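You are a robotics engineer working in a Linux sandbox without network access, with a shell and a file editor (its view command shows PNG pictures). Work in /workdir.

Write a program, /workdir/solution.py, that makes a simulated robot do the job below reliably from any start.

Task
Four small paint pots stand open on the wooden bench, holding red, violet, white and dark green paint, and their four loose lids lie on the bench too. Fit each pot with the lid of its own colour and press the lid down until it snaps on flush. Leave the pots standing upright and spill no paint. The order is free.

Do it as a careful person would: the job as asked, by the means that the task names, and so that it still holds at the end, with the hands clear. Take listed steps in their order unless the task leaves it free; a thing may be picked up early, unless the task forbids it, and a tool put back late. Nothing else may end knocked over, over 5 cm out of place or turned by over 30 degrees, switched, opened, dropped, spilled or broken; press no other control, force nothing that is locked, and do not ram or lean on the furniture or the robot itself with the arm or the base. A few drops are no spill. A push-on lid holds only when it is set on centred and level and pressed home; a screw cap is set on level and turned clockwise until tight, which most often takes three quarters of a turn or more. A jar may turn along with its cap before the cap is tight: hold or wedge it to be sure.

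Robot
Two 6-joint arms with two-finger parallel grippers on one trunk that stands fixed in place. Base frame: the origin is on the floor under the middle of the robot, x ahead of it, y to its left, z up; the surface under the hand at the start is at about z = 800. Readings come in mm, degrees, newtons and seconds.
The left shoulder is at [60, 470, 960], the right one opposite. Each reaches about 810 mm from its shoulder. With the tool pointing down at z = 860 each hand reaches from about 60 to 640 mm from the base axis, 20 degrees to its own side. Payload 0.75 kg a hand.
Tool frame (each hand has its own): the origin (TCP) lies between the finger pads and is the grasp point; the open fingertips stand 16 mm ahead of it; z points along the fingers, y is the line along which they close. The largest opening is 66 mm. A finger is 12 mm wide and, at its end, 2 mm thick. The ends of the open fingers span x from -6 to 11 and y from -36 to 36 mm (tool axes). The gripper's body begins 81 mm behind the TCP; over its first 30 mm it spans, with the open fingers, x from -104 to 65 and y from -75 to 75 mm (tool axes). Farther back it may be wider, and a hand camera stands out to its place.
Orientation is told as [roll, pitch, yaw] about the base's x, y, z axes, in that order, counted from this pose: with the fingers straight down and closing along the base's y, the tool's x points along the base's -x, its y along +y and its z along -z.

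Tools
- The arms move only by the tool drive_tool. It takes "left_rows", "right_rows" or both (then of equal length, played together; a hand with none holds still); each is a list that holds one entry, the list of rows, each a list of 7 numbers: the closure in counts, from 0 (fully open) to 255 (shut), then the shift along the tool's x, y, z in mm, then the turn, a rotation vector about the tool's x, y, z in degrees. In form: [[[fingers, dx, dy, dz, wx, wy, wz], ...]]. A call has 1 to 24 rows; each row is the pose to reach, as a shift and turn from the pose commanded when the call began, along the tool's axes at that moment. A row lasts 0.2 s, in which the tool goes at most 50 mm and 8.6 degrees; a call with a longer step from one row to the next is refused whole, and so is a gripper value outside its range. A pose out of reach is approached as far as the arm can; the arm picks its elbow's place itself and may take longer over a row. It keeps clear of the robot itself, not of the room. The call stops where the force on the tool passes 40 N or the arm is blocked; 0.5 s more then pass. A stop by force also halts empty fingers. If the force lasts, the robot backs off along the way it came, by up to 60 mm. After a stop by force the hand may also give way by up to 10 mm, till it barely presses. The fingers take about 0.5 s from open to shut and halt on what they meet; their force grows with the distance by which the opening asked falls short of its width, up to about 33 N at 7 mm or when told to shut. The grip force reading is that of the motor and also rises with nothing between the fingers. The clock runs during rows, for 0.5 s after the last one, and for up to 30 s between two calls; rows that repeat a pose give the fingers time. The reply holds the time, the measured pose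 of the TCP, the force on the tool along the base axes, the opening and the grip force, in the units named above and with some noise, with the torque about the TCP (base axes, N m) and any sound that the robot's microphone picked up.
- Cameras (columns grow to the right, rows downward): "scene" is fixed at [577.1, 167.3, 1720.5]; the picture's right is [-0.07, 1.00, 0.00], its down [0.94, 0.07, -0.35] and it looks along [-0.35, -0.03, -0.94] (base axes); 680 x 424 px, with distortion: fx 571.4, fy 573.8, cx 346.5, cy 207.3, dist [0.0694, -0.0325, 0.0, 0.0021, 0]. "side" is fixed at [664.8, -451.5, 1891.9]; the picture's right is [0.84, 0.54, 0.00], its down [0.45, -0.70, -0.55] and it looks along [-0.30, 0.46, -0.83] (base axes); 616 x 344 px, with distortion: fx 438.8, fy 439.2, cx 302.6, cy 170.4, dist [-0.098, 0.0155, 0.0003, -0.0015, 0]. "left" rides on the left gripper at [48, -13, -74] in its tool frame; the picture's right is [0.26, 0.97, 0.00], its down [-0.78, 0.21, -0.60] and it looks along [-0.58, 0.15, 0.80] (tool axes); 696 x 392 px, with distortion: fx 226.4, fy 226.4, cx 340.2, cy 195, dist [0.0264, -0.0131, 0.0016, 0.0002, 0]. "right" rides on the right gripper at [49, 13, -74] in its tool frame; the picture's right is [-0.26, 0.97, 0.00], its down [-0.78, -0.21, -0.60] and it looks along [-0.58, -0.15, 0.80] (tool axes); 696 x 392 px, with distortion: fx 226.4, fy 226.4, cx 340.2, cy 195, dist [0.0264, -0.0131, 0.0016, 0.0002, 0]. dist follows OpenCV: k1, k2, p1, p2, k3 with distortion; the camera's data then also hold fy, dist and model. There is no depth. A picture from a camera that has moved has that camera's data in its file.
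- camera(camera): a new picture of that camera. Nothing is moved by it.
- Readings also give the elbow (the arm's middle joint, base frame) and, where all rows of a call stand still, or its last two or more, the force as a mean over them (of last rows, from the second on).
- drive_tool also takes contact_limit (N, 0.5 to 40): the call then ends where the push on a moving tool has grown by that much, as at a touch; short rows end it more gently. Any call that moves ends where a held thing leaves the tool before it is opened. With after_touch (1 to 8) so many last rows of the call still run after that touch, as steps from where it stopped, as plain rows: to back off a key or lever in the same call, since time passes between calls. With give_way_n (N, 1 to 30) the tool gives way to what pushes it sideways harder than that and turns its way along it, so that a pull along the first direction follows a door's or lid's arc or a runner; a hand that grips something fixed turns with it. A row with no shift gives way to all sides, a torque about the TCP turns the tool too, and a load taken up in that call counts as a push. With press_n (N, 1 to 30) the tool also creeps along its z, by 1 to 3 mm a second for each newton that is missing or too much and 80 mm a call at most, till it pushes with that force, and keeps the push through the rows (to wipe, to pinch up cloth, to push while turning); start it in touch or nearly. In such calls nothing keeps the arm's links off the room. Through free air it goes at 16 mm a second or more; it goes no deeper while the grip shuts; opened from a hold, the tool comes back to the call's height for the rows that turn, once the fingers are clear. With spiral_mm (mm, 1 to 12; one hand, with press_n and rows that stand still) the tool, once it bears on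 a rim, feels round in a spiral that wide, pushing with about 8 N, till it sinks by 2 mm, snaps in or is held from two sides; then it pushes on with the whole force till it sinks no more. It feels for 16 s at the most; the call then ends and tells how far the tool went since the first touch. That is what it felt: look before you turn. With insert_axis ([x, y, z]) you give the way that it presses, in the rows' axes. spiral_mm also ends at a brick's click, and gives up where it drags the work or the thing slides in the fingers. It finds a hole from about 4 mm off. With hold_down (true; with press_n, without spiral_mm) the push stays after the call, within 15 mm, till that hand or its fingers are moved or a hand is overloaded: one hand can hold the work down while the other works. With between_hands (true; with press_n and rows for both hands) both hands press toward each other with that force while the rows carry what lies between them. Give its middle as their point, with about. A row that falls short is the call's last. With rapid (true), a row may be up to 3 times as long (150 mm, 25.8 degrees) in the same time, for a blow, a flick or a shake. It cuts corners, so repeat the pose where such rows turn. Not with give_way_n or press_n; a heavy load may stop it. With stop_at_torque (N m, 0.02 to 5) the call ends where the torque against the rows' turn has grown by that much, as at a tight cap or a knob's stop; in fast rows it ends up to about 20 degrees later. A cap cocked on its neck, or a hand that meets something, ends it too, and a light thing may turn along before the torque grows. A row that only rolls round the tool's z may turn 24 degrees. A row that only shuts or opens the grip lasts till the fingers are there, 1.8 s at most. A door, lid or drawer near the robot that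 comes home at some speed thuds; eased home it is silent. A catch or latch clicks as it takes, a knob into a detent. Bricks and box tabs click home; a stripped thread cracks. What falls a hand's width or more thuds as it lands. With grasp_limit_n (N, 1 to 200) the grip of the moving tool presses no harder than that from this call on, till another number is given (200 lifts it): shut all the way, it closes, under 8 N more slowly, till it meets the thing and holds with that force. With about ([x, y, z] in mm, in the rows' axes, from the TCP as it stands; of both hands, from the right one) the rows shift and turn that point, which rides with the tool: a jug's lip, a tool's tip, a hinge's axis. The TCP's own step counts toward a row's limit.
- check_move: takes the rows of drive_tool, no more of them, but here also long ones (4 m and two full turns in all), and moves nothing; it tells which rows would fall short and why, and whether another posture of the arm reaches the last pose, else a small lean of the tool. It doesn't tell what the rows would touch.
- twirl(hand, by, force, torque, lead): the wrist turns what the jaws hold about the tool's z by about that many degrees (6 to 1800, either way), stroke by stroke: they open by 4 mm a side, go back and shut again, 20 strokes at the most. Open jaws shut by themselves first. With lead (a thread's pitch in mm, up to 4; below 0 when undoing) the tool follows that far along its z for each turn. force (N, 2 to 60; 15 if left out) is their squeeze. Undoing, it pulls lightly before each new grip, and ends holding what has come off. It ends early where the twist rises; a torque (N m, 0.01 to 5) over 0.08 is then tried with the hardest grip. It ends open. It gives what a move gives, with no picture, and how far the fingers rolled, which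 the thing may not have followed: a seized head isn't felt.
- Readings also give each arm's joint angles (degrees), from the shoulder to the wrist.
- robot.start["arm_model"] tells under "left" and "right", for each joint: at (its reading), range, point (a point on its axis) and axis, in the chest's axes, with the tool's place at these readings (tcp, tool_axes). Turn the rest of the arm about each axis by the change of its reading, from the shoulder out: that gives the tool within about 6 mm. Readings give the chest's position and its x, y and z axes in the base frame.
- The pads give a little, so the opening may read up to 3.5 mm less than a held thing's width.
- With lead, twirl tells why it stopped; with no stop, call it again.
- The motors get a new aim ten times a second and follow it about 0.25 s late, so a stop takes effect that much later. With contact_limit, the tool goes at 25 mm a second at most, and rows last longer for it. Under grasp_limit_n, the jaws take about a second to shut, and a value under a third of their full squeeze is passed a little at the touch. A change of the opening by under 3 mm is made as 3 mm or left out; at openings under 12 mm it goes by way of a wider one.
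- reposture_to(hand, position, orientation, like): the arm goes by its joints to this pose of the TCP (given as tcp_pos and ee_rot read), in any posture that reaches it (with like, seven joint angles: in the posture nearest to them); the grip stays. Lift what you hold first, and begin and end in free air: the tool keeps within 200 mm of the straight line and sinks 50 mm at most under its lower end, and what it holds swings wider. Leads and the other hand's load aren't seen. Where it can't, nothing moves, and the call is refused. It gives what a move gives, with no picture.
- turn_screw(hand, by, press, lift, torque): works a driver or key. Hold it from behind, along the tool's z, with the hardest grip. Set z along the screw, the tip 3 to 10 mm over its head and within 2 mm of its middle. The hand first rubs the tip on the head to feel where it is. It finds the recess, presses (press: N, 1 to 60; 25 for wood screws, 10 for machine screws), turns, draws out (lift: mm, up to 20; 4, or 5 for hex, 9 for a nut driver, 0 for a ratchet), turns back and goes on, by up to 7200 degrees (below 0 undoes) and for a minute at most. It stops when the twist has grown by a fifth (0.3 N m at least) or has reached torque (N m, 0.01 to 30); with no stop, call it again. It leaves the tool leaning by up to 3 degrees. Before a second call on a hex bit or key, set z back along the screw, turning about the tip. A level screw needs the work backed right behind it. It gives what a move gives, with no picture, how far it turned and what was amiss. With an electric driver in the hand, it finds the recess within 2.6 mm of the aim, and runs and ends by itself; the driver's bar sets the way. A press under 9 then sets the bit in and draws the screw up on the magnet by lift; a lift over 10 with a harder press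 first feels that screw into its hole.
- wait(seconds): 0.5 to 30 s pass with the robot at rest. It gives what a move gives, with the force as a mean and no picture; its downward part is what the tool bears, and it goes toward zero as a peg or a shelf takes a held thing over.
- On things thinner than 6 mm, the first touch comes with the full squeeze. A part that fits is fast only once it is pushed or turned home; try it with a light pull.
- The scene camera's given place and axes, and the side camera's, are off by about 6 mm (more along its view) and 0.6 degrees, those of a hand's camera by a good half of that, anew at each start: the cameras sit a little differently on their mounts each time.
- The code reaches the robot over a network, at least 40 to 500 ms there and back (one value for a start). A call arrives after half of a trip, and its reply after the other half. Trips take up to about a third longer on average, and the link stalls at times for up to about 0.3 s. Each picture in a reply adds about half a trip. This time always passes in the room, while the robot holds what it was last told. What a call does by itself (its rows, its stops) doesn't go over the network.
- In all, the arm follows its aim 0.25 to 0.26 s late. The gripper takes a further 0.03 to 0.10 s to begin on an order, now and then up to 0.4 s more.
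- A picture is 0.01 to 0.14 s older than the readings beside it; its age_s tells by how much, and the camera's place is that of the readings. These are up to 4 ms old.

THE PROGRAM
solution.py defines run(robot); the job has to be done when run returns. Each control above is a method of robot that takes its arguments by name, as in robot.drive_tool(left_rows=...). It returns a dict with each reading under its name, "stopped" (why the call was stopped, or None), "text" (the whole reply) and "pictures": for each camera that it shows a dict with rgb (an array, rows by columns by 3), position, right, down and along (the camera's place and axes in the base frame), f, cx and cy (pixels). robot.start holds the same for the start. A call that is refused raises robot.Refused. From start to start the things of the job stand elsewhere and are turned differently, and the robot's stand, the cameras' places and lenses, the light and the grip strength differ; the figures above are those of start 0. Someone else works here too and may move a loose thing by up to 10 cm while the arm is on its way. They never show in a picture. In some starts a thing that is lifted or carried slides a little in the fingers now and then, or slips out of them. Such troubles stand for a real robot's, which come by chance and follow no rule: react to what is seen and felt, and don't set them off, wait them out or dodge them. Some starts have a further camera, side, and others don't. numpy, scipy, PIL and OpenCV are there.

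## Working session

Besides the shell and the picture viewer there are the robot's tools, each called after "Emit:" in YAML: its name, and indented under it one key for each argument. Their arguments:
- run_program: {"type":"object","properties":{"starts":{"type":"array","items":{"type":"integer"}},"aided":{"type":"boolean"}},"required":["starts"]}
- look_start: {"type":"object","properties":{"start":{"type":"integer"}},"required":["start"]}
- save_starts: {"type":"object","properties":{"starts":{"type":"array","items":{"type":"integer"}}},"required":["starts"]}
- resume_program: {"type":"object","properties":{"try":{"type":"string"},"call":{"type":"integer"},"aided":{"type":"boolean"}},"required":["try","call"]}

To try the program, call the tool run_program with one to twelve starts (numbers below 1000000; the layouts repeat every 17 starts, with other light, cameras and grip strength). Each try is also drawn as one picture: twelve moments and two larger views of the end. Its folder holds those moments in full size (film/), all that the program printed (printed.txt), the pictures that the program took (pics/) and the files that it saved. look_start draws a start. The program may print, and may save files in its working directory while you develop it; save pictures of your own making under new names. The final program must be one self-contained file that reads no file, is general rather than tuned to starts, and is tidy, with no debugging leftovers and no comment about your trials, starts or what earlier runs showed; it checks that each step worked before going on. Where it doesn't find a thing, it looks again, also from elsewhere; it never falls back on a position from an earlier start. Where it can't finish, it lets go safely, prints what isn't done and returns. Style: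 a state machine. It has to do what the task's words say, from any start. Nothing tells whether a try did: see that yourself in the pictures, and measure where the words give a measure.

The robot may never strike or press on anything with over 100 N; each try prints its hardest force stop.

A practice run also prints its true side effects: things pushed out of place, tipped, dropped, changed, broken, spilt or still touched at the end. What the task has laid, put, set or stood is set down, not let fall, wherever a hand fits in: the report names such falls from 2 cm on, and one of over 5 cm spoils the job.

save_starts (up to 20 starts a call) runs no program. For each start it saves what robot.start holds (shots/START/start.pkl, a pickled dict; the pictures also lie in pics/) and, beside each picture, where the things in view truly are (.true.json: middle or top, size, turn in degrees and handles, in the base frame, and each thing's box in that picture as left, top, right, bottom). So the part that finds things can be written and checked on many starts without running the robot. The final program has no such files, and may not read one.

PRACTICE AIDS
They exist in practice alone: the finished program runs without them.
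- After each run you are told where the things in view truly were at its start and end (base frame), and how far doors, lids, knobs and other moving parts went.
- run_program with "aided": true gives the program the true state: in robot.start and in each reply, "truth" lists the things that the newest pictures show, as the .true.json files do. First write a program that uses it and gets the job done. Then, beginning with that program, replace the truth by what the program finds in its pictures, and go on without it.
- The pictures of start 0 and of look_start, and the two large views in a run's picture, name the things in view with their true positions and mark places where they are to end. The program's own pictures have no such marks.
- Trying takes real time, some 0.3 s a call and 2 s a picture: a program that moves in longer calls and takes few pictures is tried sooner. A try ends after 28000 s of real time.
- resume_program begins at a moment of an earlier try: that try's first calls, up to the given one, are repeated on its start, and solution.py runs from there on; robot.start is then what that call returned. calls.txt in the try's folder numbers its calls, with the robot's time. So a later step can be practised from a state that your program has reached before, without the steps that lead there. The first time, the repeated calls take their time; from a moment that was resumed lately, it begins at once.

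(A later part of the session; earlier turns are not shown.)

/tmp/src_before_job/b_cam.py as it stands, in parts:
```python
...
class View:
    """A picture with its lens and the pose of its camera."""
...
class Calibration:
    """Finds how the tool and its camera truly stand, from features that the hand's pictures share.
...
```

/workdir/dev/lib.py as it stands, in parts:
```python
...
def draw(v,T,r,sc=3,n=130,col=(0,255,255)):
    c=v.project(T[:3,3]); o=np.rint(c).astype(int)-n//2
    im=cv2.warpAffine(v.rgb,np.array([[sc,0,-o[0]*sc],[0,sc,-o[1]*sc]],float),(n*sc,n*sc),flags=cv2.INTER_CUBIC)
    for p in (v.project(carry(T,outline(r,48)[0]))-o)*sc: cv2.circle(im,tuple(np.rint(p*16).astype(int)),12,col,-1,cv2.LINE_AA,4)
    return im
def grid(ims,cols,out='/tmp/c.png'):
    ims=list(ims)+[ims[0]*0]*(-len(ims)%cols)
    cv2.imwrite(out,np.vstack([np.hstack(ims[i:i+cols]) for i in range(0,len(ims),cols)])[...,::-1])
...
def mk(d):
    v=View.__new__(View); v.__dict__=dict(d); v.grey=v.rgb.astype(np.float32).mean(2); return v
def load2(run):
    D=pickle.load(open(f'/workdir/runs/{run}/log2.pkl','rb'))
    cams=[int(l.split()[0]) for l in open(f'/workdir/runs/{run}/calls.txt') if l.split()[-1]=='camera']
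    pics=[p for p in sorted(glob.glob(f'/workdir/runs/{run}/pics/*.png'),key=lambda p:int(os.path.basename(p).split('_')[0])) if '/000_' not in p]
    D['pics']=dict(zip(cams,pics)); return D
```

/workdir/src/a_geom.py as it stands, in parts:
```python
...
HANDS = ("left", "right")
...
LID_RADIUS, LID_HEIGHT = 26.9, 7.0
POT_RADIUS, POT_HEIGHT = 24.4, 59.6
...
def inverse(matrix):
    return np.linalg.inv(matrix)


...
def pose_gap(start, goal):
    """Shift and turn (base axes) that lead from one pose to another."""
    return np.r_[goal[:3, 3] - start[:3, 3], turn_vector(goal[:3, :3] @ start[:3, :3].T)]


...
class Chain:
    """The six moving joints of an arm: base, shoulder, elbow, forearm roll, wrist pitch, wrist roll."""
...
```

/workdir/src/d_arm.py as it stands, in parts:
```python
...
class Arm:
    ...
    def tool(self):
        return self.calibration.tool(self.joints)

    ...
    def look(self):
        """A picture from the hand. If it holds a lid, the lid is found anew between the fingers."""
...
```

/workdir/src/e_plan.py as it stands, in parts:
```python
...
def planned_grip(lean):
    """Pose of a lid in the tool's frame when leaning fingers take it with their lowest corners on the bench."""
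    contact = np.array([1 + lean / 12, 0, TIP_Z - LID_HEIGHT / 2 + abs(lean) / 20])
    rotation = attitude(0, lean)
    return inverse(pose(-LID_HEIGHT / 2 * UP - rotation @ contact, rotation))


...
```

Emit:
run_program:
  starts: [0,2,4,7]
  aided: true

```text
start 0: the program ran to its end; ended at 418 s after 210 calls; force stops 0; side effects: none; picture: runs/020_start0/film.png
truly, at the start (base frame, mm): red paint pot middle [411.0, 381.0, 830.0], turned -138.0 degrees; violet paint pot middle [467.0, 197.0, 830.0], turned 81.0 degrees; white paint pot middle [472.0, 10.0, 830.0], turned 154.0 degrees; dark green paint pot middle [460.0, -117.0, 830.0], turned -94.0 degrees; white pot lid middle [370.0, -90.0, 804.0], turned -90.0 degrees; dark green pot lid middle [370.0, 30.0, 804.0], turned -90.0 degrees; red pot lid middle [370.0, 150.0, 804.0], turned -90.0 degrees; violet pot lid middle [370.0, 270.0, 804.0], turned -90.0 degrees; agate burnisher middle [518.0, -210.0, 806.0], turned 90.0 degrees; fine brush middle [436.0, 242.0, 803.0], turned -105.0 degrees; varnish brush middle [547.0, -223.0, 806.0], turned 90.0 degrees; bole brush middle [575.0, -220.0, 805.0], turned 90.0 degrees; finished olive panel middle [615.0, -15.0, 809.0], turned -92.0 degrees; flat gesso brush middle [625.0, -220.0, 808.0], turned 90.0 degrees; gilded panel middle [615.0, 125.0, 809.0], turned -89.0 degrees; gesso lid middle [725.0, -140.0, 858.0], turned -90.0 degrees
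truly, at the end (base frame, mm): red paint pot middle [410.0, 381.0, 830.0], turned -138.0 degrees; violet paint pot middle [465.0, 197.0, 830.0], turned 80.0 degrees; white paint pot middle [467.0, 5.0, 830.0], turned 155.0 degrees; dark green paint pot middle [457.0, -118.0, 830.0], turned -96.0 degrees; red pot lid middle [410.0, 381.0, 860.0], turned -47.0 degrees; fine brush middle [436.0, 242.0, 803.0], turned -105.0 degrees; violet pot lid middle [465.0, 197.0, 860.0], turned -10.0 degrees; water mister trigger middle [575.0, -604.0, 980.0], turned to -0.0 degrees (shut 0.0, open 20.0); sanding block middle [570.0, -390.0, 815.0], turned 0.0 degrees; sponge middle [570.0, -470.0, 816.0]; dark green pot lid middle [457.0, -118.0, 860.0], turned -5.0 degrees; agate burnisher middle [518.0, -210.0, 806.0], turned 90.0 degrees; water mister middle [575.0, -635.0, 912.0], turned -90.0 degrees; teaspoon middle [565.0, -535.0, 807.0], turned 0.0 degrees; varnish brush middle [547.0, -223.0, 806.0], turned 90.0 degrees; stirring stick middle [515.0, -660.0, 802.0], turned -90.0 degrees
truly, parts that move: light box power button slides from 0 (shut) to 2 (open) mm: -0 at the start, -0 to -0 on the way, -0 at the end; water mister trigger turns from 0 (shut) to 20 (open) degrees: -0 at the start, -0 to -0 on the way, -0 at the end
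ose violet left (0, 0.3, '') 
[170] find_pot red left (0, 0.2, '') 
    measure pot 3 [408.58 377.32 859.7 ] gap [-0.42 -0.68  0.1  -0.   -0.   -9.74]
[176] find_lid red left (0, 0.2, '') 
    measure lid 2 [365.82 146.75 806.66] gap [-0.18 -0.25 -0.34 -0.    0.   -0.6 ]
[180] grasp red left (0, 0.2, '') c0.2 q[46. 30. 95. -1. 55. 50.]
    look 183  w65.5 [] 
    measure lid 1 [366.03 146.44 806.52] gap [ 0.22 -0.32 -0.14 -0.   -0.01 -0.07]
    bear 0 F[ 4.4 -4.3  5.8] moved [-0.13 -0.23  4.4 ] dq [-0.01 -0.57  0.01  0.11  0.38 -0.29]
    look 187 lid-goal [ 0.08 -0.73 -0.35  0.19  0.04 -0.13] grip [-0.2 -0.  -0.  -0.  -0.2  0.2] w52.6 [0.71, 0.71] 
[188] bring red left (0, 0.2, '') 
    look 190 lid-goal [17.58 14.98 28.33  0.04  0.1  -0.1 ] grip [-0.1 -0.1 -0.1  0.1 -0.   0.2] w52.6 [0.56, 0.56] 
    measure pot 1 [408.29 377.03 859.71] gap [-0.29 -0.3   0.02 -0.    0.   -0.96]
[190] set_on red left (0, 0.2, '') c0.0 q[ 15.  11. 114.  -1.  55.  61.]
    line_up 2 calls [ 0.15 -0.29  0.   -0.14 -0.51 -0.01] gap 6.9
    bear 0 F[ 7.3 -2.6  3.1] moved [ 0.71 -0.43  2.71] dq [ 0.01 -0.43  0.    0.07 -0.04 -0.2 ]
    look 197 lid-goal [-0.6  -0.41  0.84 -0.44 -0.39 -0.29] grip [-0.2 -0.  -0.  -0.4 -0.   0.1] w52.6 [0.56, 0.56] T [-1.  0.] z 861.0 tilt 0 dyaw 1.0 pot [411.0, 381.0, 830.0] 0
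[197] press red left (0, 0.2, '') 
    bear 8 F[ 1.6 -0.6 11.4] moved [-0.2  0.2 -0.1] dq [-0.02 -0.03  0.06 -0.   -0.03  0.08]
    look 199 lid-goal [-0.78 -0.22  0.7  -0.29 -0.48 -0.13] grip [-0.2 -0.1 -0.1 -0.3 -0.2  0.1] w52.6 [0.55, 0.55] T [-1.  0.] z 861.0 tilt 0 dyaw 1.0 pot [411.0, 381.0, 830.0] 0
    bear 14 F[ 6.3 -2.2 16.6] moved [-0.2  0.1 -0.3] dq [-0.01 -0.    0.07 -0.   -0.07  0.09]
    look 201 lid-goal [-0.78 -0.32  0.53 -0.4  -0.29 -0.15] grip [-0.2 -0.1 -0.  -0.3  0.   0.1] w52.6 [0.56, 0.56] T [-1.  0.] z 861.0 tilt 0 dyaw 1.0 pot [411.0, 381.0, 830.0] 0
       heard: snap
    bear 20 F[ 9.9 -2.6 22.5] moved [-0.59  0.32 -1.39] dq [-0.05  0.    0.32  0.05 -0.41  0.02]
[203] release red left (0, 0.2, '') 
[205] check red left (0, 0.2, '') 
    measure lidded pot 2 [406.81 377.35 862.82] gap [-1.77  0.03 -0.18 -0.05  0.15  0.19]
The red pot is closed.
[209] choose red left (0, 0.2, '') 
[209] finish red left (0, 0.2, '') 
Not sure: the white lid snapped on, but was not seen flush.
Not sure: the dark green lid snapped on, but was not seen flush.
calls 210 real 525 {('pick', 'white'): 1, ('pick', 'dark green'): 1, ('pick', 'violet'): 1, ('pick', 'red'): 1}

start 2: the program ran to its end; ended at 404 s after 197 calls; force stops 0; side effects: none; picture: runs/020_start2/film.png
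truly, at the start (base frame, mm): red paint pot middle [466.0, 331.0, 830.0], turned 89.0 degrees; violet paint pot middle [453.0, 77.0, 830.0], turned -90.0 degrees; white paint pot middle [451.0, -81.0, 830.0], turned 18.0 degrees; dark green paint pot middle [423.0, -256.0, 830.0], turned -3.0 degrees; violet pot lid middle [370.0, 220.0, 804.0], turned -90.0 degrees; white pot lid middle [370.0, -140.0, 804.0], turned -90.0 degrees; red pot lid middle [370.0, 100.0, 804.0], turned -90.0 degrees; dark green pot lid middle [370.0, -20.0, 804.0], turned -90.0 degrees; fine brush middle [490.0, 34.0, 803.0], turned 85.0 degrees; agate burnisher middle [518.0, -260.0, 806.0], turned 90.0 degrees; gessoed panel middle [615.0, 215.0, 809.0], turned -91.0 degrees; varnish brush middle [547.0, -273.0, 806.0], turned 90.0 degrees; gilded panel middle [615.0, 75.0, 809.0], turned -89.0 degrees; bole brush middle [575.0, -270.0, 805.0], turned 90.0 degrees; bare lime panel middle [615.0, 355.0, 809.0], turned -88.0 degrees; finished olive panel middle [615.0, -65.0, 809.0], turned -92.0 degrees
truly, at the end (base frame, mm): red paint pot middle [464.0, 331.0, 830.0], turned 89.0 degrees; violet paint pot middle [452.0, 79.0, 830.0], turned -90.0 degrees; white paint pot middle [451.0, -82.0, 830.0], turned 18.0 degrees; dark green paint pot middle [423.0, -256.0, 830.0], turned -3.0 degrees; red pot lid middle [464.0, 331.0, 860.0], turned -90.0 degrees; dark green pot lid middle [423.0, -256.0, 860.0], turned -93.0 degrees; agate burnisher middle [518.0, -260.0, 806.0], turned 90.0 degrees; sanding block middle [570.0, -440.0, 815.0], turned 0.0 degrees; water mister trigger middle [575.0, -654.0, 980.0], turned to -0.0 degrees (shut 0.0, open 20.0); sponge middle [570.0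, -520.0, 816.0]; varnish brush middle [547.0, -273.0, 806.0], turned 90.0 degrees; violet pot lid middle [452.0, 79.0, 860.0], turned -90.0 degrees; bole brush middle [575.0, -270.0, 805.0], turned 90.0 degrees; white pot lid middle [451.0, -82.0, 860.0], turned 18.0 degrees; bare lime panel middle [615.0, 355.0, 809.0], turned -88.0 degrees
truly, parts that move: water mister trigger turns from 0 (shut) to 20 (open) degrees: -0 at the start, -0 to -0 on the way, -0 at the end; light box power button slides from 0 (shut) to 2 (open) mm: -0 at the start, -0 to -0 on the way, -0 at the end
 '') 
    measure lidded pot 2 [450.66  73.6  861.42] gap [-0.92  1.09 -1.58  0.96 -1.75 -2.94]
The violet pot is closed.
[157] choose violet left (8, 0.4, '') 
[157] find_pot red left (0, 0.9, '') 
    measure pot 3 [467.86 326.44 859.9 ] gap [-0.14  0.44  0.3  -0.   -0.   -8.41]
[163] find_lid red left (0, 0.9, '') 
    measure lid 2 [369.09  96.67 806.94] gap [ 0.09 -0.33 -0.06 -0.    0.   -0.73]
[167] grasp red left (0, 0.9, '') c0.7 q[50. 36. 84. -2. 61. 50.]
    look 170  w65.7 [] 
    measure lid 1 [369.1   96.84 807.05] gap [ 0.02  0.17  0.12 -0.02  0.04 -0.1 ]
    bear 0 F[-3.4  5.  -1.7] moved [ 1.2  -0.49  4.06] dq [-0.04 -0.31 -0.31 -0.09  0.45 -0.04]
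    look 174 lid-goal [ 0.26  0.12 -0.19  0.25 -0.7  -0.19] grip [-0.8  0.7  0.  -0.  -0.8 -0. ] w52.7 [0.73, 0.73] 
[175] bring red left (0, 0.9, '') 
    look 177 lid-goal [22.67  0.62 22.66  0.58  0.12  2.16] grip [-0.8  0.8 -4.8  0.4 -0.6  2.3] w52.3 [0.35, 0.55] 
    measure pot 1 [468.07 326.35 859.94] gap [ 0.21 -0.08  0.04  0.    0.   -0.83]
[177] set_on red left (0, 0.9, '') c0.0 q[19. 23. 95. -2. 64. 19.]
    line_up 3 calls [ 0.13  0.28  0.   -0.03 -0.16 -0.14] gap 8.5
    bear 0 F[-0.7  0.1  0. ] moved [ 0.08 -0.14  2.2 ] dq [ 0.03 -0.29 -0.01 -0.05  0.1   0.04]
    look 184 lid-goal [-1.31  0.41  0.98 -0.36 -1.51  0.05] grip [-1.2  0.6 -4.  -0.1 -2.5  2.5] w52.3 [0.56, 0.56] T [0. 0.] z 861.0 tilt 1 dyaw 1.0 pot [464.0, 331.0, 830.0] 0
[184] press red left (0, 0.9, '') 
    bear 8 F[ 5.4 -2.3 13.7] moved [ 0.    0.01 -0.4 ] dq [ 0.01 -0.02  0.12 -0.03 -0.19  0.03]
    look 186 lid-goal [-1.34  0.36  0.76 -0.32 -0.84  0.08] grip [-1.2  0.5 -3.8 -0.1 -1.7  2.5] w52.3 [0.57, 0.57] T [0. 0.] z 861.0 tilt 0 dyaw 1.0 pot [464.0, 331.0, 830.0] 0
    bear 14 F[ 3.2 -1.5 19.1] moved [-0.31  0.3  -0.41] dq [ 0.02 -0.01  0.11 -0.11 -0.07  0.07]
    look 188 lid-goal [-1.71  0.68  0.81 -0.24 -0.63  0.05] grip [-1.3  0.5 -3.8 -0.1 -1.6  2.5] w52.3 [0.58, 0.58] T [0. 0.] z 861.0 tilt 0 dyaw 1.0 pot [464.0, 331.0, 830.0] 0
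       heard: snap
    bear 20 F[ 2.5  0.2 21.2] moved [-0.11  0.21 -1.21] dq [ 0.02  0.09  0.11 -0.11 -0.17  0.07]
[190] release red left (0, 0.9, '') 
[192] check red left (0, 0.9, '') 
    measure lidded pot 2 [466.34 326.58 863.17] gap [-1.52  0.15  0.17  0.07  0.65  0.58]
The red pot is closed.
[196] choose red left (0, 0.9, '') 
[196] finish red left (0, 0.9, '') 
calls 197 real 501 {('pick', 'white'): 1, ('pick', 'dark green'): 1, ('pick', 'violet'): 1, ('pick', 'red'): 1}

start 4: the program ran to its end; ended at 422 s after 224 calls; force stops 0; side effects: none; picture: runs/020_start4/film.png
truly, at the start (base frame, mm): red paint pot middle [376.0, 308.0, 830.0], turned 64.0 degrees; violet paint pot middle [481.0, 185.0, 830.0], turned 45.0 degrees; white paint pot middle [443.0, 59.0, 830.0], turned 122.0 degrees; dark green paint pot middle [425.0, -259.0, 830.0], turned 4.0 degrees; violet pot lid middle [370.0, 220.0, 804.0], turned -90.0 degrees; fine brush middle [470.0, 240.0, 803.0], turned -147.0 degrees; red pot lid middle [370.0, 100.0, 804.0], turned -90.0 degrees; dark green pot lid middle [370.0, -20.0, 804.0], turned -90.0 degrees; white pot lid middle [370.0, -140.0, 804.0], turned -90.0 degrees; gessoed panel middle [615.0, 215.0, 809.0], turned -91.0 degrees; bare lime panel middle [615.0, 355.0, 809.0], turned -88.0 degrees; gilded panel middle [615.0, 75.0, 809.0], turned -89.0 degrees; gilding drawer middle [469.0, 107.0, 670.0], slid to 0.0 (shut 0.0, open 340.0); agate burnisher middle [518.0, -260.0, 806.0], turned 90.0 degrees; brush drawer middle [469.0, 462.0, 670.0], slid to 0.0 (shut 0.0, open 340.0); finished olive panel middle [615.0, -65.0, 809.0], turned -92.0 degrees
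truly, at the end (base frame, mm): red paint pot middle [375.0, 309.0, 830.0], turned 65.0 degrees; violet paint pot middle [481.0, 185.0, 830.0], turned 45.0 degrees; white paint pot middle [441.0, 60.0, 830.0], turned 122.0 degrees; dark green paint pot middle [424.0, -261.0, 830.0], turned 4.0 degrees; red pot lid middle [375.0, 309.0, 860.0], turned -117.0 degrees; dark green pot lid middle [424.0, -261.0, 860.0], turned -176.0 degrees; fine brush middle [470.0, 240.0, 803.0], turned -147.0 degrees; violet pot lid middle [481.0, 185.0, 860.0], turned 134.0 degrees; agate burnisher middle [518.0, -260.0, 806.0], turned 90.0 degrees; sanding block middle [570.0, -440.0, 815.0], turned 0.0 degrees; water mister trigger middle [575.0, -654.0, 980.0], turned to -0.0 degrees (shut 0.0, open 20.0); sponge middle [570.0, -520.0, 816.0]; varnish brush middle [547.0, -273.0, 806.0], turned 90.0 degrees; bole brush middle [575.0, -270.0, 805.0], turned 90.0 degrees; bare lime panel middle [615.0, 355.0, 809.0], turned -88.0 degrees; brush drawer middle [469.0, 462.0, 670.0], slid to 0.0 (shut 0.0, open 340.0)
truly, parts that move: gilding drawer slides from 0 (shut) to 340 (open) mm: 0 at the start, 0 to 0 on the way, 0 at the end; brush drawer slides from 0 (shut) to 340 (open) mm: 0 at the start, 0 to 0 on the way, 0 at the end; water mister trigger turns from 0 (shut) to 20 (open) degrees: -0 at the start, -0 to -0 on the way, -0 at the end; light box power button slides from 0 (shut) to 2 (open) mm: -0 at the start, -0 to -0 on the way, -0 at the end; card drawer slides from 0 (shut) to 340 (open) mm: 0 at the start, 0 to 0 on the way, 0 at the end
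.03  0.21]
    bear 0 F[-7.3 -8.1 -1.3] moved [0.72 0.85 4.85] dq [-0.01 -0.5  -0.19  0.05  0.41 -0.19]
    look 176 lid-goal [ 2.21  2.15  0.24 -0.08 -0.41  0.24] grip [ 0.1  1.2 -0.1  0.  -0.5 -0.1] w52.7 [0.72, 0.72] 
[177] put_down white right (0, 2.9, 'RELAY') 
    bear 0 F[1.6 2.3 2.2] moved [1.17 0.73 2.48] dq [-0.11 -0.13 -0.3   0.12  0.25  0.01]
[182] choose white right (0, 2.9, 'RELAY') 
[183] find_pot white left (16, 0.9, '') 
    measure pot 3 [450.96  60.28 859.49] gap [-1.04  0.28 -0.11 -0.   -0.    2.38]
[189] find_lid white left (16, 0.9, '') 
    measure lid 2 [340.02 -60.12 804.8 ] gap [ 0.02 -0.12 -2.2  -0.18 -0.61 -0.38]
[193] grasp white left (16, 0.9, '') c0.7 q[ 60.  50.  60.   9.  58. -33.]
    look 196  w65.8 [] 
    recognise [0.27, 0.17, 0.15, 0.68] [ 0.58 -0.14 -0.56  0.86  0.48 -0.22]
    bear 0 F[ 2.1 -1.   1.3] moved [ 1.73 -1.26  6.47] dq [-0.05 -0.44 -0.38 -0.12  0.31 -0.  ]
    look 200 lid-goal [ 3.71 -0.97  0.02  1.15  0.73 -0.64] grip [-0.2  1.6 -1.6 -0.4  0.2 -0.3] w52.7 [0.53, 0.54] 
[201] bring white left (16, 0.9, '') 
    look 203 lid-goal [ 7.64 -9.89 28.2  -0.15 -0.24  0.29] grip [-0.4  1.5 -1.4 -0.2 -0.1 -0. ] w52.7 [0.59, 0.59] 
    measure pot 1 [450.73  60.28 859.5 ] gap [-0.23 -0.    0.   -0.    0.    0.28]
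[203] set_on white left (16, 0.9, '') c0.0 q[ 45.  37.  72.   4.  57. -12.]
    line_up 5 calls [ 0.31  0.38  0.    0.04 -0.33  0.07] gap 7.2
    bear 0 F[-5.2  5.  -2.3] moved [ 0.4  -0.42  2.48] dq [ 0.01 -0.16 -0.18 -0.03  0.16  0.08]
    look 213 lid-goal [ 0.2   0.43  0.21 -1.44 -1.31  0.13] grip [-0.2  1.6 -1.7 -0.1 -2.3 -0. ] w52.7 [0.6, 0.61] T [0. 0.] z 861.0 tilt 2 dyaw 1.0 pot [442.0, 60.0, 830.0] 0
[213] press white left (16, 0.9, '') 
    bear 8 F[ 0.2  1.5 11.7] moved [-0.2   0.59 -0.51] dq [ 0.01 -0.03  0.14 -0.14 -0.03  0.08]
    look 215 lid-goal [-0.04  1.12 -0.16 -0.18 -0.49  0.11] grip [-0.3  1.6 -1.5 -0.2 -0.9 -0.1] w52.7 [0.59, 0.59] T [0. 0.] z 861.0 tilt 0 dyaw 1.0 pot [442.0, 60.0, 830.0] 0
       heard: snap
    bear 14 F[ 4.8 -3.9 17.4] moved [-0.09  0.89 -1.32] dq [-0.04  0.07  0.11 -0.06  0.02  0.08]
[217] release white left (16, 0.9, '') 
[219] check white left (16, 0.9, '') 
    measure lidded pot 2 [449.38  61.4  862.3 ] gap [-1.58  1.12 -0.7  -0.03  0.36  0.2 ]
The white pot is closed.
[223] choose white left (16, 0.9, '') 
[223] finish white left (16, 0.9, '') 
calls 224 real 535 {('pick', 'dark green'): 1, ('pick', 'red'): 1, ('pick', 'violet'): 1, ('pick', 'white'): 2}

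start 7: the program ran to its end; ended at 510 s after 237 calls; force stops 0; side effects: none; picture: runs/020_start7/film.png
truly, at the start (base frame, mm): red paint pot middle [412.0, 343.0, 830.0], turned -63.0 degrees; violet paint pot middle [490.0, 149.0, 830.0], turned 89.0 degrees; white paint pot middle [518.0, 74.0, 830.0], turned 113.0 degrees; dark green paint pot middle [524.0, -12.0, 830.0], turned -141.0 degrees; white pot lid middle [420.0, -90.0, 804.0], turned -90.0 degrees; dark green pot lid middle [420.0, 30.0, 804.0], turned -90.0 degrees; red pot lid middle [419.0, 150.0, 804.0], turned -91.0 degrees; violet pot lid middle [420.0, 270.0, 804.0], turned -90.0 degrees; agate burnisher middle [568.0, -210.0, 806.0], turned 90.0 degrees; fine brush middle [454.0, 189.0, 803.0], turned -96.0 degrees; varnish brush middle [597.0, -223.0, 806.0], turned 90.0 degrees; finished olive panel middle [665.0, -15.0, 809.0], turned -92.0 degrees; bole brush middle [625.0, -220.0, 805.0], turned 90.0 degrees; flat gesso brush middle [675.0, -220.0, 808.0], turned 90.0 degrees; gilded panel middle [665.0, 125.0, 809.0], turned -89.0 degrees; gilding drawer middle [519.0, 157.0, 670.0], slid to 0.0 (shut 0.0, open 340.0)
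truly, at the end (base frame, mm): red paint pot middle [413.0, 343.0, 830.0], turned -64.0 degrees; violet paint pot middle [490.0, 150.0, 830.0], turned 89.0 degrees; white paint pot middle [513.0, 76.0, 830.0], turned 113.0 degrees; dark green paint pot middle [521.0, -9.0, 830.0], turned -141.0 degrees; red pot lid middle [413.0, 343.0, 860.0], turned -63.0 degrees; fine brush middle [454.0, 189.0, 803.0], turned -96.0 degrees; violet pot lid middle [490.0, 150.0, 860.0], turned 89.0 degrees; water mister trigger middle [625.0, -604.0, 980.0], turned to -0.0 degrees (shut 0.0, open 20.0); sanding block middle [620.0, -390.0, 815.0], turned 0.0 degrees; sponge middle [620.0, -470.0, 816.0]
truly, parts that move: gilding drawer slides from 0 (shut) to 340 (open) mm: 0 at the start, 0 to 0 on the way, 0 at the end; water mister trigger turns from 0 (shut) to 20 (open) degrees: -0 at the start, -0 to -0 on the way, -0 at the end; light box power button slides from 0 (shut) to 2 (open) mm: -0 at the start, -0 to -0 on the way, -0 at the end; card drawer slides from 0 (shut) to 340 (open) mm: 0 at the start, 0 to 0 on the way, 0 at the end
 37.  85.  11.  45. -41.]
    look 202  w65.5 [] 
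    recognise [0.29, 0.2, 0.59, 0.19] [ 0.16 -0.06 -1.52  0.27 -0.51 -0.17]
    bear 0 F[-1.3  4.4  6.2] moved [-0.18  0.26  7.34] dq [-0.06 -0.98  0.29  0.18  0.32 -0.33]
    look 206 lid-goal [ 3.03 -2.   -1.26 -0.06 -0.88 -0.73] grip [ 0.9  1.7 -2.8  0.2 -0.  -0.5] w52.6 [0.32, 0.46] 
[207] bring white left (16, 1.4, '') 
    look 209 lid-goal [  4.91 -11.53  26.14   0.71   0.51   1.32] grip [ 0.3  1.6 -2.6  0.   0.7  0.8] w52.6 [0.51, 0.51] 
    measure pot 1 [515.83  72.29 860.31] gap [ 0.08  0.3  -0.03 -0.   -0.   -0.13]
[209] set_on white left (16, 1.4, '') c0.2 q[ 39.  46.  55.   7.  65. -33.]
    line_up 6 calls [-0.26 -0.46  0.   -0.02 -0.24  0.01] gap 8.7
    bear 0 F[ 4.8 -5.2  1.1] moved [ 0.57 -0.47  4.51] dq [-0.05 -0.49  0.15  0.2  -0.19 -0.09]
    look 220 lid-goal [-0.44 -0.51  2.54  0.33 -0.08  0.37] grip [ 0.3  1.5 -2.6  0.2  1.1  1.2] w52.6 [0.47, 0.47] T [-2. -1.] z 864.0 tilt 0 dyaw 1.0 pot [518.0, 74.0, 830.0] 0
[220] press white left (16, 1.4, '') 
    bear 8 F[ 12.6 -11.   16.1] moved [ 0.2  -0.2  -0.51] dq [ 0.05  0.03  0.05 -0.14 -0.17 -0.1 ]
    look 222 lid-goal [-0.19 -0.7   2.21  0.47 -0.62  0.24] grip [ 0.3  1.5 -2.4  0.5  1.1  1.2] w52.6 [0.48, 0.48] T [-2. -1.] z 863.0 tilt 1 dyaw 1.0 pot [518.0, 74.0, 830.0] 0
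    bear 14 F[ 16.9 -13.9  19.6] moved [-0.29  0.2  -1.5 ] dq [ 0.01 -0.04  0.38  0.   -0.36 -0.61]
    look 224 lid-goal [-0.66 -0.43  1.82  1.03 -1.78 -0.35] grip [ 0.4  1.5 -1.8  1.8  1.2  1. ] w52.6 [0.47, 0.47] T [-2. -1.] z 863.0 tilt 2 dyaw 1.0 pot [518.0, 74.0, 830.0] 0
    bear 20 F[-8.7  7.  18.1] moved [-1.39  1.7  -2.81] dq [ 0.   -0.03  0.51 -0.16 -0.01 -0.77]
    look 226 lid-goal [-1.76  0.98  1.02  1.05 -2.7  -1.01] grip [ 0.6  1.5 -1.3  2.7  0.3  0.5] w52.6 [0.47, 0.47] T [-3.  0.] z 862.0 tilt 4 dyaw 1.0 pot [517.0, 75.0, 830.0] 0
       heard: snap
    bear 26 F[ 5.3 -4.5 25. ] moved [-3.39  3.69 -9.12] dq [ 0.01  0.32  0.94 -0.29  0.1  -0.34]
[228] release white left (16, 1.4, '') 
[230] check white left (16, 1.4, '') 
    measure lidded pot 2 None
    measure lidded pot 3 [513.83  72.54 861.65] gap [-1.91  0.55 -1.35  2.55  3.7  -2.04]
[236] choose white left (16, 1.4, '') 
[236] finish white left (16, 1.4, '') 
Not sure: the white lid snapped on, but was not seen flush.
Not sure: the dark green lid snapped on, but was not seen flush.
calls 237 real 620 {('pick', 'red'): 1, ('pick', 'violet'): 1, ('pick', 'dark green'): 1, ('pick', 'white'): 2}
```

```bash
cd /workdir; cat > dev/land.sh <<'EOF'
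#!/bin/sh
# landings and presses in brief
for r in "$@"; do echo "== $r"; grep -E "set_on|line_up|look.* T |heard|measure (lidded|pot 1)|^[a-z_]+: |STOP|Not |^calls|Traceback|Error" /workdir/runs/$r/printed.txt | sed -E 's/ +/ /g; s/w52.[0-9] \[[^]]*\]//; s/dyaw [-0-9.]+ //; s/\.0([] ,])/\1/g' | cut -c1-170; done
EOF
chmod +x dev/land.sh; dev/land.sh 020_start0 020_start7
```

```text
== 020_start0
 measure pot 1 [459.21 10.73 860.26] gap [-0.23 0.06 0. 0. 0. -0.58]
[63] set_on white right (24, 2.1, '') c0 q[ 48. 45. 59. 8. 51. -19.]
 line_up 2 calls [-0.17 -0.08 0. -0.14 0.03 -0.22] gap 8.6
 look 70 lid-goal [-1.19 -0.64 2.73 -0.06 -0.12 -0.28] grip [ 0.5 0.7 -2.6 -0.1 -0.8 -0.1]  T [-2. 1.] z 864 tilt 0 pot [472, 9, 830] 0
 look 72 lid-goal [-1.22 -0.71 2.41 0.27 -0.52 -0.17] grip [ 0.4 0.7 -2.5 -0.2 -1.2 -0. ]  T [-2. 1.] z 864 tilt 0 pot [472, 9, 830] 0
 look 74 lid-goal [-2.05 -2.02 1.77 0.57 -1.92 0.48] grip [ 0.7 0.7 -1.8 -1.3 -2.6 0.4]  T [-2. 0.] z 863 tilt 2 pot [471, 8, 830] 0
 heard: snap
 measure lidded pot 2 None
 measure lidded pot 3 None
 measure pot 1 [ 448.26 -116.36 859.91] gap [-0.14 -0.13 0.05 -0. -0. 0.04]
[104] set_on dark green right (8, 1.9, '') c0 q[ 40. 35. 73. 6. 63. -47.]
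 line_up 0 calls [ 0.09 0.13 0. 0.23 0. -0.03] gap 7.6
 look 109 lid-goal [-0.13 0.37 2.76 -0.38 0.36 0.14] grip [ 0.7 0.7 -1.9 0.4 0.5 -0.1]  T [-1. 1.] z 863 tilt 1 pot [460, -117, 830] 0
 look 111 lid-goal [ 0.04 0.22 2.18 -2.58 -0.44 0.15] grip [ 0.6 0.8 -1.5 -0.3 2.7 -0.1]  T [-1. 1.] z 863 tilt 3 pot [460, -117, 830] 0
 look 113 lid-goal [-0.17 0.14 1.93 -2.52 -0.73 0.48] grip [ 0.7 0.8 -1.5 -0.6 2.5 -0.1]  T [-1. 1.] z 863 tilt 3 pot [460, -117, 830] 0
 heard: snap
 measure lidded pot 2 [ 448.64 -117.13 863.15] gap [ 0.24 -0.9 0.15 -5.91 0.96 4.39]
 measure lidded pot 3 [ 448.62 -116.6 861.44] gap [ 0.22 -0.37 -1.56 2.41 5.45 1.11]
 measure pot 1 [462.92 192.98 859.86] gap [ 0.15 -0.01 0.01 0. -0. -0.02]
[144] set_on violet left (0, 0.3, '') c0 q[34. 33. 77. -1. 70. 28.]
 line_up 7 calls [-0.24 -0.49 0. -0.06 0.08 0.01] gap 8.8
 look 156 lid-goal [-0.52 -0.62 3.32 0.03 0.08 0.14] grip [-1.7 -0.3 0. 1. -0.2 0.1]  T [ 0. -1.] z 864 tilt 1 pot [467, 197, 830] 0
 look 158 lid-goal [-0.5 -0.2 3.08 0.2 -0.34 0.03] grip [-1.7 -0.3 0. 1.2 -0.5 0.1]  T [ 0. -1.] z 864 tilt 1 pot [467, 197, 830] 1
 look 160 lid-goal [-0.28 -0.21 2.93 0.68 -0.25 0.03] grip [-1.7 -0.3 0.3 1.6 -0.3 0.1]  T [ 0. -1.] z 864 tilt 0 pot [467, 197, 830] 1
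 heard: snap
 measure lidded pot 2 [462.98 192.82 862.27] gap [ 0.22 -0.17 -0.73 1.8 7.08 1.86]
 measure lidded pot 3 [460.76 193.12 862.46] gap [-2.01 0.12 -0.54 0.01 -0.49 -0.33]
 measure pot 1 [408.29 377.03 859.71] gap [-0.29 -0.3 0.02 -0. 0. -0.96]
[190] set_on red left (0, 0.2, '') c0 q[ 15. 11. 114. -1. 55. 61.]
 line_up 2 calls [ 0.15 -0.29 0. -0.14 -0.51 -0.01] gap 6.9
 look 197 lid-goal [-0.6 -0.41 0.84 -0.44 -0.39 -0.29] grip [-0.2 -0. -0. -0.4 -0. 0.1]  T [-1. 0.] z 861 tilt 0 pot [411, 381, 830] 0
 look 199 lid-goal [-0.78 -0.22 0.7 -0.29 -0.48 -0.13] grip [-0.2 -0.1 -0.1 -0.3 -0.2 0.1]  T [-1. 0.] z 861 tilt 0 pot [411, 381, 830] 0
 look 201 lid-goal [-0.78 -0.32 0.53 -0.4 -0.29 -0.15] grip [-0.2 -0.1 -0. -0.3 0. 0.1]  T [-1. 0.] z 861 tilt 0 pot [411, 381, 830] 0
 heard: snap
 measure lidded pot 2 [406.81 377.35 862.82] gap [-1.77 0.03 -0.18 -0.05 0.15 0.19]
Not sure: the white lid snapped on, but was not seen flush.
Not sure: the dark green lid snapped on, but was not seen flush.
calls 210 real 525 {('pick', 'white'): 1, ('pick', 'dark green'): 1, ('pick', 'violet'): 1, ('pick', 'red'): 1}
== 020_start7
 measure pot 1 [411.21 341.24 859.79] gap [-0.11 0.18 0.06 0. 0. -0.3 ]
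[64] set_on red left (0, 0.2, '') c0 q[ 19. 13. 110. -0. 57. 44.]
 line_up 3 calls [ 0.14 -0.09 0. -0.01 -0.14 -0.01] gap 8.4
 look 72 lid-goal [0.26 0.06 1.27 0.18 0.57 0.16] grip [-3. 1.3 -0.4 -0.2 -0.4 0.2]  T [0. 0.] z 861 tilt 1 pot [413, 343, 830] 0
 look 74 lid-goal [0.66 0.03 1.09 0.32 0.46 0.21] grip [-3. 1.3 -0.4 0. -0.4 0.2]  T [0. 0.] z 861 tilt 1 pot [413, 343, 830] 0
 look 76 lid-goal [0.38 0.43 0.68 0.28 0.3 0.16] grip [-3. 1.2 -0.4 -0.1 -0.6 0.2]  T [0. 0.] z 861 tilt 1 pot [413, 343, 830] 0
 heard: snap
 measure lidded pot 2 [412.21 341.43 863.03] gap [ 0.9 0.36 0.03 0.05 -0.36 -0.07]
 measure pot 1 [488.68 146.73 860.06] gap [ 0.2 -0.35 0.03 0. -0. -0.11]
[106] set_on violet left (0, 1.6, '') c0 q[ 37. 42. 62. -1. 76. -57.]
 line_up 3 calls [ 0.35 0.16 0. -0.21 -0.38 0.17] gap 6.3
 look 114 lid-goal [ 0.95 0.73 3.41 0.26 -0.4 0.13] grip [-1.4 1.2 0.3 -0.2 0.7 -0.2]  T [0. 0.] z 863 tilt 1 pot [490, 150, 830] 0
 look 116 lid-goal [ 0.84 1.16 1.42 0.52 -0.17 0.12] grip [-1.4 1.2 0.3 -0.3 0.8 -0.2]  T [-1. 0.] z 861 tilt 0 pot [490, 150, 830] 0
 heard: snap
 measure lidded pot 2 [488.53 147.93 862.82] gap [ 0.05 0.84 -0.18 -0.4 -0.27 0.33]
 measure pot 1 [521.38 -13.77 859.88] gap [-0.07 0.15 0. 0. 0. 0.71]
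[144] set_on dark green left (36, 4.7, '') c0.1 q[ 45. 46. 61. 5. 37. -13.]
 line_up 5 calls [-0.17 -0.11 0. -0.48 -0.22 0.15] gap 7.0
 look 154 lid-goal [ 0.13 -0.01 2.95 -0.38 -0.36 0.04] grip [ 1.8 1.4 -2. 0. -0.3 -0. ]  T [-2. 1.] z 864 tilt 0 pot [524, -12, 830] 0
 look 156 lid-goal [-1.11 1.37 0.12 -0.11 -0.04 -0.03] grip [ 1.9 1.4 -1.9 -0. -0.5 -0. ]  T [-1. 1.] z 861 tilt 0 pot [522, -11, 830] 0
 look 158 lid-goal [-1.48 1.65 0.02 -0.16 -0.02 0.02] grip [ 1.8 1.4 -1.8 -0.1 -0.6 0. ]  T [0. 1.] z 861 tilt 0 pot [521, -11, 830] 0
 heard: snap
 measure lidded pot 2 [519.79 -12.28 863.27] gap [-1.66 1.63 0.27 2.93 3.64 -1.71]
 measure lidded pot 3 [519.86 -12.36 863.09] gap [-1.59 1.55 0.09 2.83 2.8 -0.12]
 measure pot 1 [515.83 72.29 860.31] gap [ 0.08 0.3 -0.03 -0. -0. -0.13]
[209] set_on white left (16, 1.4, '') c0.2 q[ 39. 46. 55. 7. 65. -33.]
 line_up 6 calls [-0.26 -0.46 0. -0.02 -0.24 0.01] gap 8.7
 look 220 lid-goal [-0.44 -0.51 2.54 0.33 -0.08 0.37] grip [ 0.3 1.5 -2.6 0.2 1.1 1.2]  T [-2. -1.] z 864 tilt 0 pot [518, 74, 830] 0
 look 222 lid-goal [-0.19 -0.7 2.21 0.47 -0.62 0.24] grip [ 0.3 1.5 -2.4 0.5 1.1 1.2]  T [-2. -1.] z 863 tilt 1 pot [518, 74, 830] 0
 look 224 lid-goal [-0.66 -0.43 1.82 1.03 -1.78 -0.35] grip [ 0.4 1.5 -1.8 1.8 1.2 1. ]  T [-2. -1.] z 863 tilt 2 pot [518, 74, 830] 0
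 look 226 lid-goal [-1.76 0.98 1.02 1.05 -2.7 -1.01] grip [ 0.6 1.5 -1.3 2.7 0.3 0.5]  T [-3. 0.] z 862 tilt 4 pot [517, 75, 830] 0
 heard: snap
 measure lidded pot 2 None
 measure lidded pot 3 [513.83 72.54 861.65] gap [-1.91 0.55 -1.35 2.55 3.7 -2.04]
Not sure: the white lid snapped on, but was not seen flush.
Not sure: the dark green lid snapped on, but was not seen flush.
calls 237 real 620 {('pick', 'red'): 1, ('pick', 'violet'): 1, ('pick', 'dark green'): 1, ('pick', 'white'): 2}
```

View /workdir/runs/020_start0/film.png

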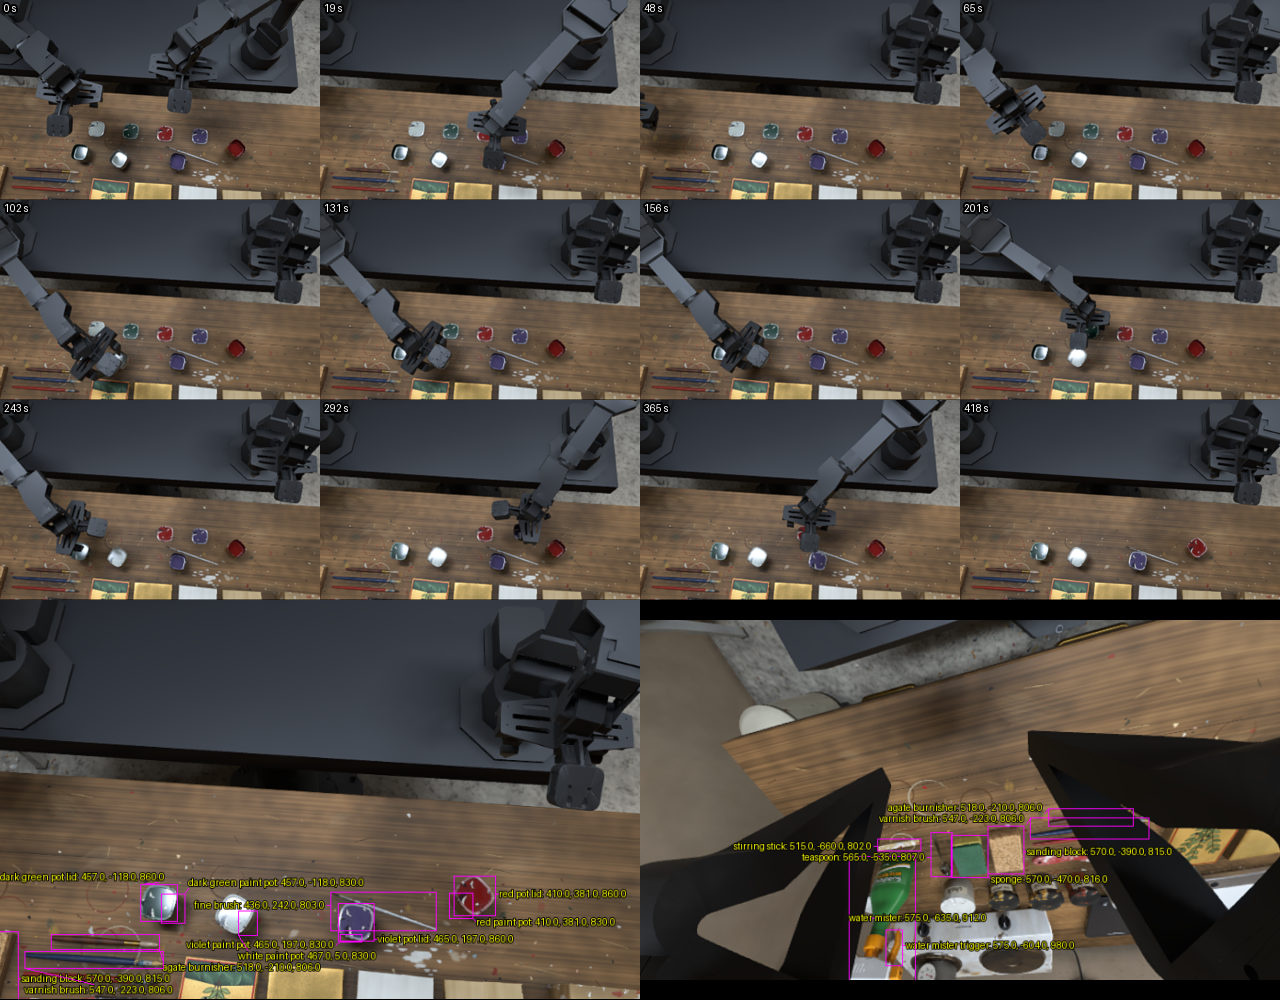

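```bash
cd /workdir/dev; cat > t22.py <<'EOF'
from lib import *
for run in sys.argv[1:]:
    D=load2(run); ch={h:Chain(D['start'],h) for h in HANDS}; L=[e for e in D['log'] if e['kind']=='look']
    for i,e in enumerate(L):
        if e['state']!='set_on' or e['grip'] is None: continue
        h=e['hand']; cal=Calibration(ch[h],inverse(ch[h].tool)@View(D['start']['pictures'][h]).pose); cal.values=e['values']
        lid=cal.tool(e['view']['joints'])@e['grip']; c=e['colour']; T=e['truth']; l,p=T[c+' pot lid'],T[c+' paint pot']
        p0=L[i-1]['truth'][c+' paint pot']
        R=e['goal'][:3,:3].T; m=R@(lid-e['goal'])[:3,3]; t=R@np.r_[np.array(l['centre'][:2])-p0['centre'][:2],0]; mv=np.array(p['centre'][:2])-p0['centre'][:2]
        g=pose_gap(np.eye(4),inverse(planned_grip(e['lean']))@e['grip'])
        print(run[-7:],f"{c[:3]} {h[0]} {e['lean']:3d} model",m.round(1),'true',t[:2].round(1),l['centre'][2],'err',(t-m)[:2].round(1),'potmv',mv,'grip',g[:3].round(1),'q',e['view']['joints'].round()[[2,3,4,5]])
EOF
python3 t22.py 020_start0 020_start2 020_start4 020_start7; cat > t23.py <<'EOF'
from lib import *
D=load2(sys.argv[1]); ims=[]
for e in D['log']:
    if e['kind']=='look' and e['state']==sys.argv[2]:
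        v=mk(e['view']); P=e['goal'] if sys.argv[2]!='bring' else e['pot']
        ims.append(draw(v,P,LID_RADIUS if sys.argv[2]!='bring' else POT_RADIUS,3,140))
grid(ims,4)
EOF
python3 t23.py 020_start0 check
```

```text
_start0 whi r  24 model [-0.6  1.7  3.4] true [-0.9  1.8] 864.0 err [-0.3  0.1] potmv [ 0. -1.] grip [ 0.5  0.7 -2.6] q [ 58.   7.  52. -18.]
_start0 dar r   8 model [1.5 0.7 3.1] true [0.9 1.1] 863.0 err [-0.6  0.4] potmv [0. 0.] grip [ 0.7  0.7 -1.9] q [ 73.   6.  63. -47.]
_start0 vio l   0 model [-0.2 -0.8  3.8] true [ 0.2 -1. ] 864.0 err [ 0.3 -0.2] potmv [0. 0.] grip [-1.7 -0.3  0. ] q [78. -0. 70. 28.]
_start0 red l   0 model [-0.8  0.9  1.1] true [-0.7  0.7] 861.0 err [ 0.1 -0.2] potmv [0. 0.] grip [-0.2 -0.  -0. ] q [114.  -1.  55.  61.]
_start2 whi r   0 model [-0.5 -0.2  4.4] true [0. 0.] 864.0 err [0.5 0.2] potmv [0. 0.] grip [-1.3  0.5  1. ] q [ 53.  -1.  81. -57.]
_start2 dar r   0 model [ 0.6 -0.7  3.9] true [0. 0.] 864.0 err [-0.6  0.7] potmv [0. 0.] grip [-0.6  0.5  0.7] q [ 98.  -0.  61. -52.]
_start2 vio l   8 model [-0.3 -0.7  0.7] true [-1. -1.] 861.0 err [-0.6 -0.3] potmv [-1.  1.] grip [ 1.   0.5 -0.8] q [ 60.   3.  74. -47.]
_start2 red l   0 model [-1.4  0.7  0.8] true [-2. -0.] 861.0 err [-0.6 -0.7] potmv [-2.  0.] grip [-1.2  0.6 -4. ] q [95. -1. 65. 16.]
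_start4 dar r   0 model [-0.3 -0.6  3.7] true [-0.1 -1. ] 864.0 err [ 0.3 -0.4] potmv [0. 0.] grip [ 1.   1.2 -0. ] q [99. -0. 61. 26.]
_start4 red l   0 model [-1.2 -0.1  0.4] true [-1.3  0.4] 861.0 err [-0.1  0.5] potmv [-1.  1.] grip [-0.7  1.1 -0.6] q [113.   0.  58.   0.]
_start4 vio l   0 model [-0.5 -0.1 -0.1] true [-1.4 -0. ] 861.0 err [-0.9  0.1] potmv [0. 0.] grip [ 0.5  1.3 -1.1] q [ 71.   0.  74. -10.]
_start4 whi l  16 model [-1.4 -0.   0.1] true [-1.4 -0.3] 861.0 err [-0.  -0.3] potmv [-1.  1.] grip [-0.2  1.6 -1.7] q [ 72.   4.  58. -12.]
_start7 red l   0 model [ 1.2 -0.2  1.3] true [ 0.9 -0.4] 861.0 err [-0.3 -0.3] potmv [1. 0.] grip [-3.   1.3 -0.4] q [109.  -1.  58.  44.]
_start7 vio l   0 model [-0.7 -0.7  3.3] true [-1. -0.] 863.0 err [-0.3  0.6] potmv [0. 1.] grip [-1.4  1.2  0.3] q [ 63.  -1.  75. -56.]
_start7 dar l  36 model [-0.7 -0.8  3.2] true [-2.  -0.9] 864.0 err [-1.3 -0.1] potmv [0. 0.] grip [ 1.8  1.4 -2. ] q [ 62.   5.  37. -12.]
_start7 whi l  16 model [ 0.1 -1.6  2.5] true [ 0.1 -2.2] 864.0 err [ 0.  -0.7] potmv [0. 0.] grip [ 0.3  1.5 -2.6] q [ 56.   8.  64. -34.]
```

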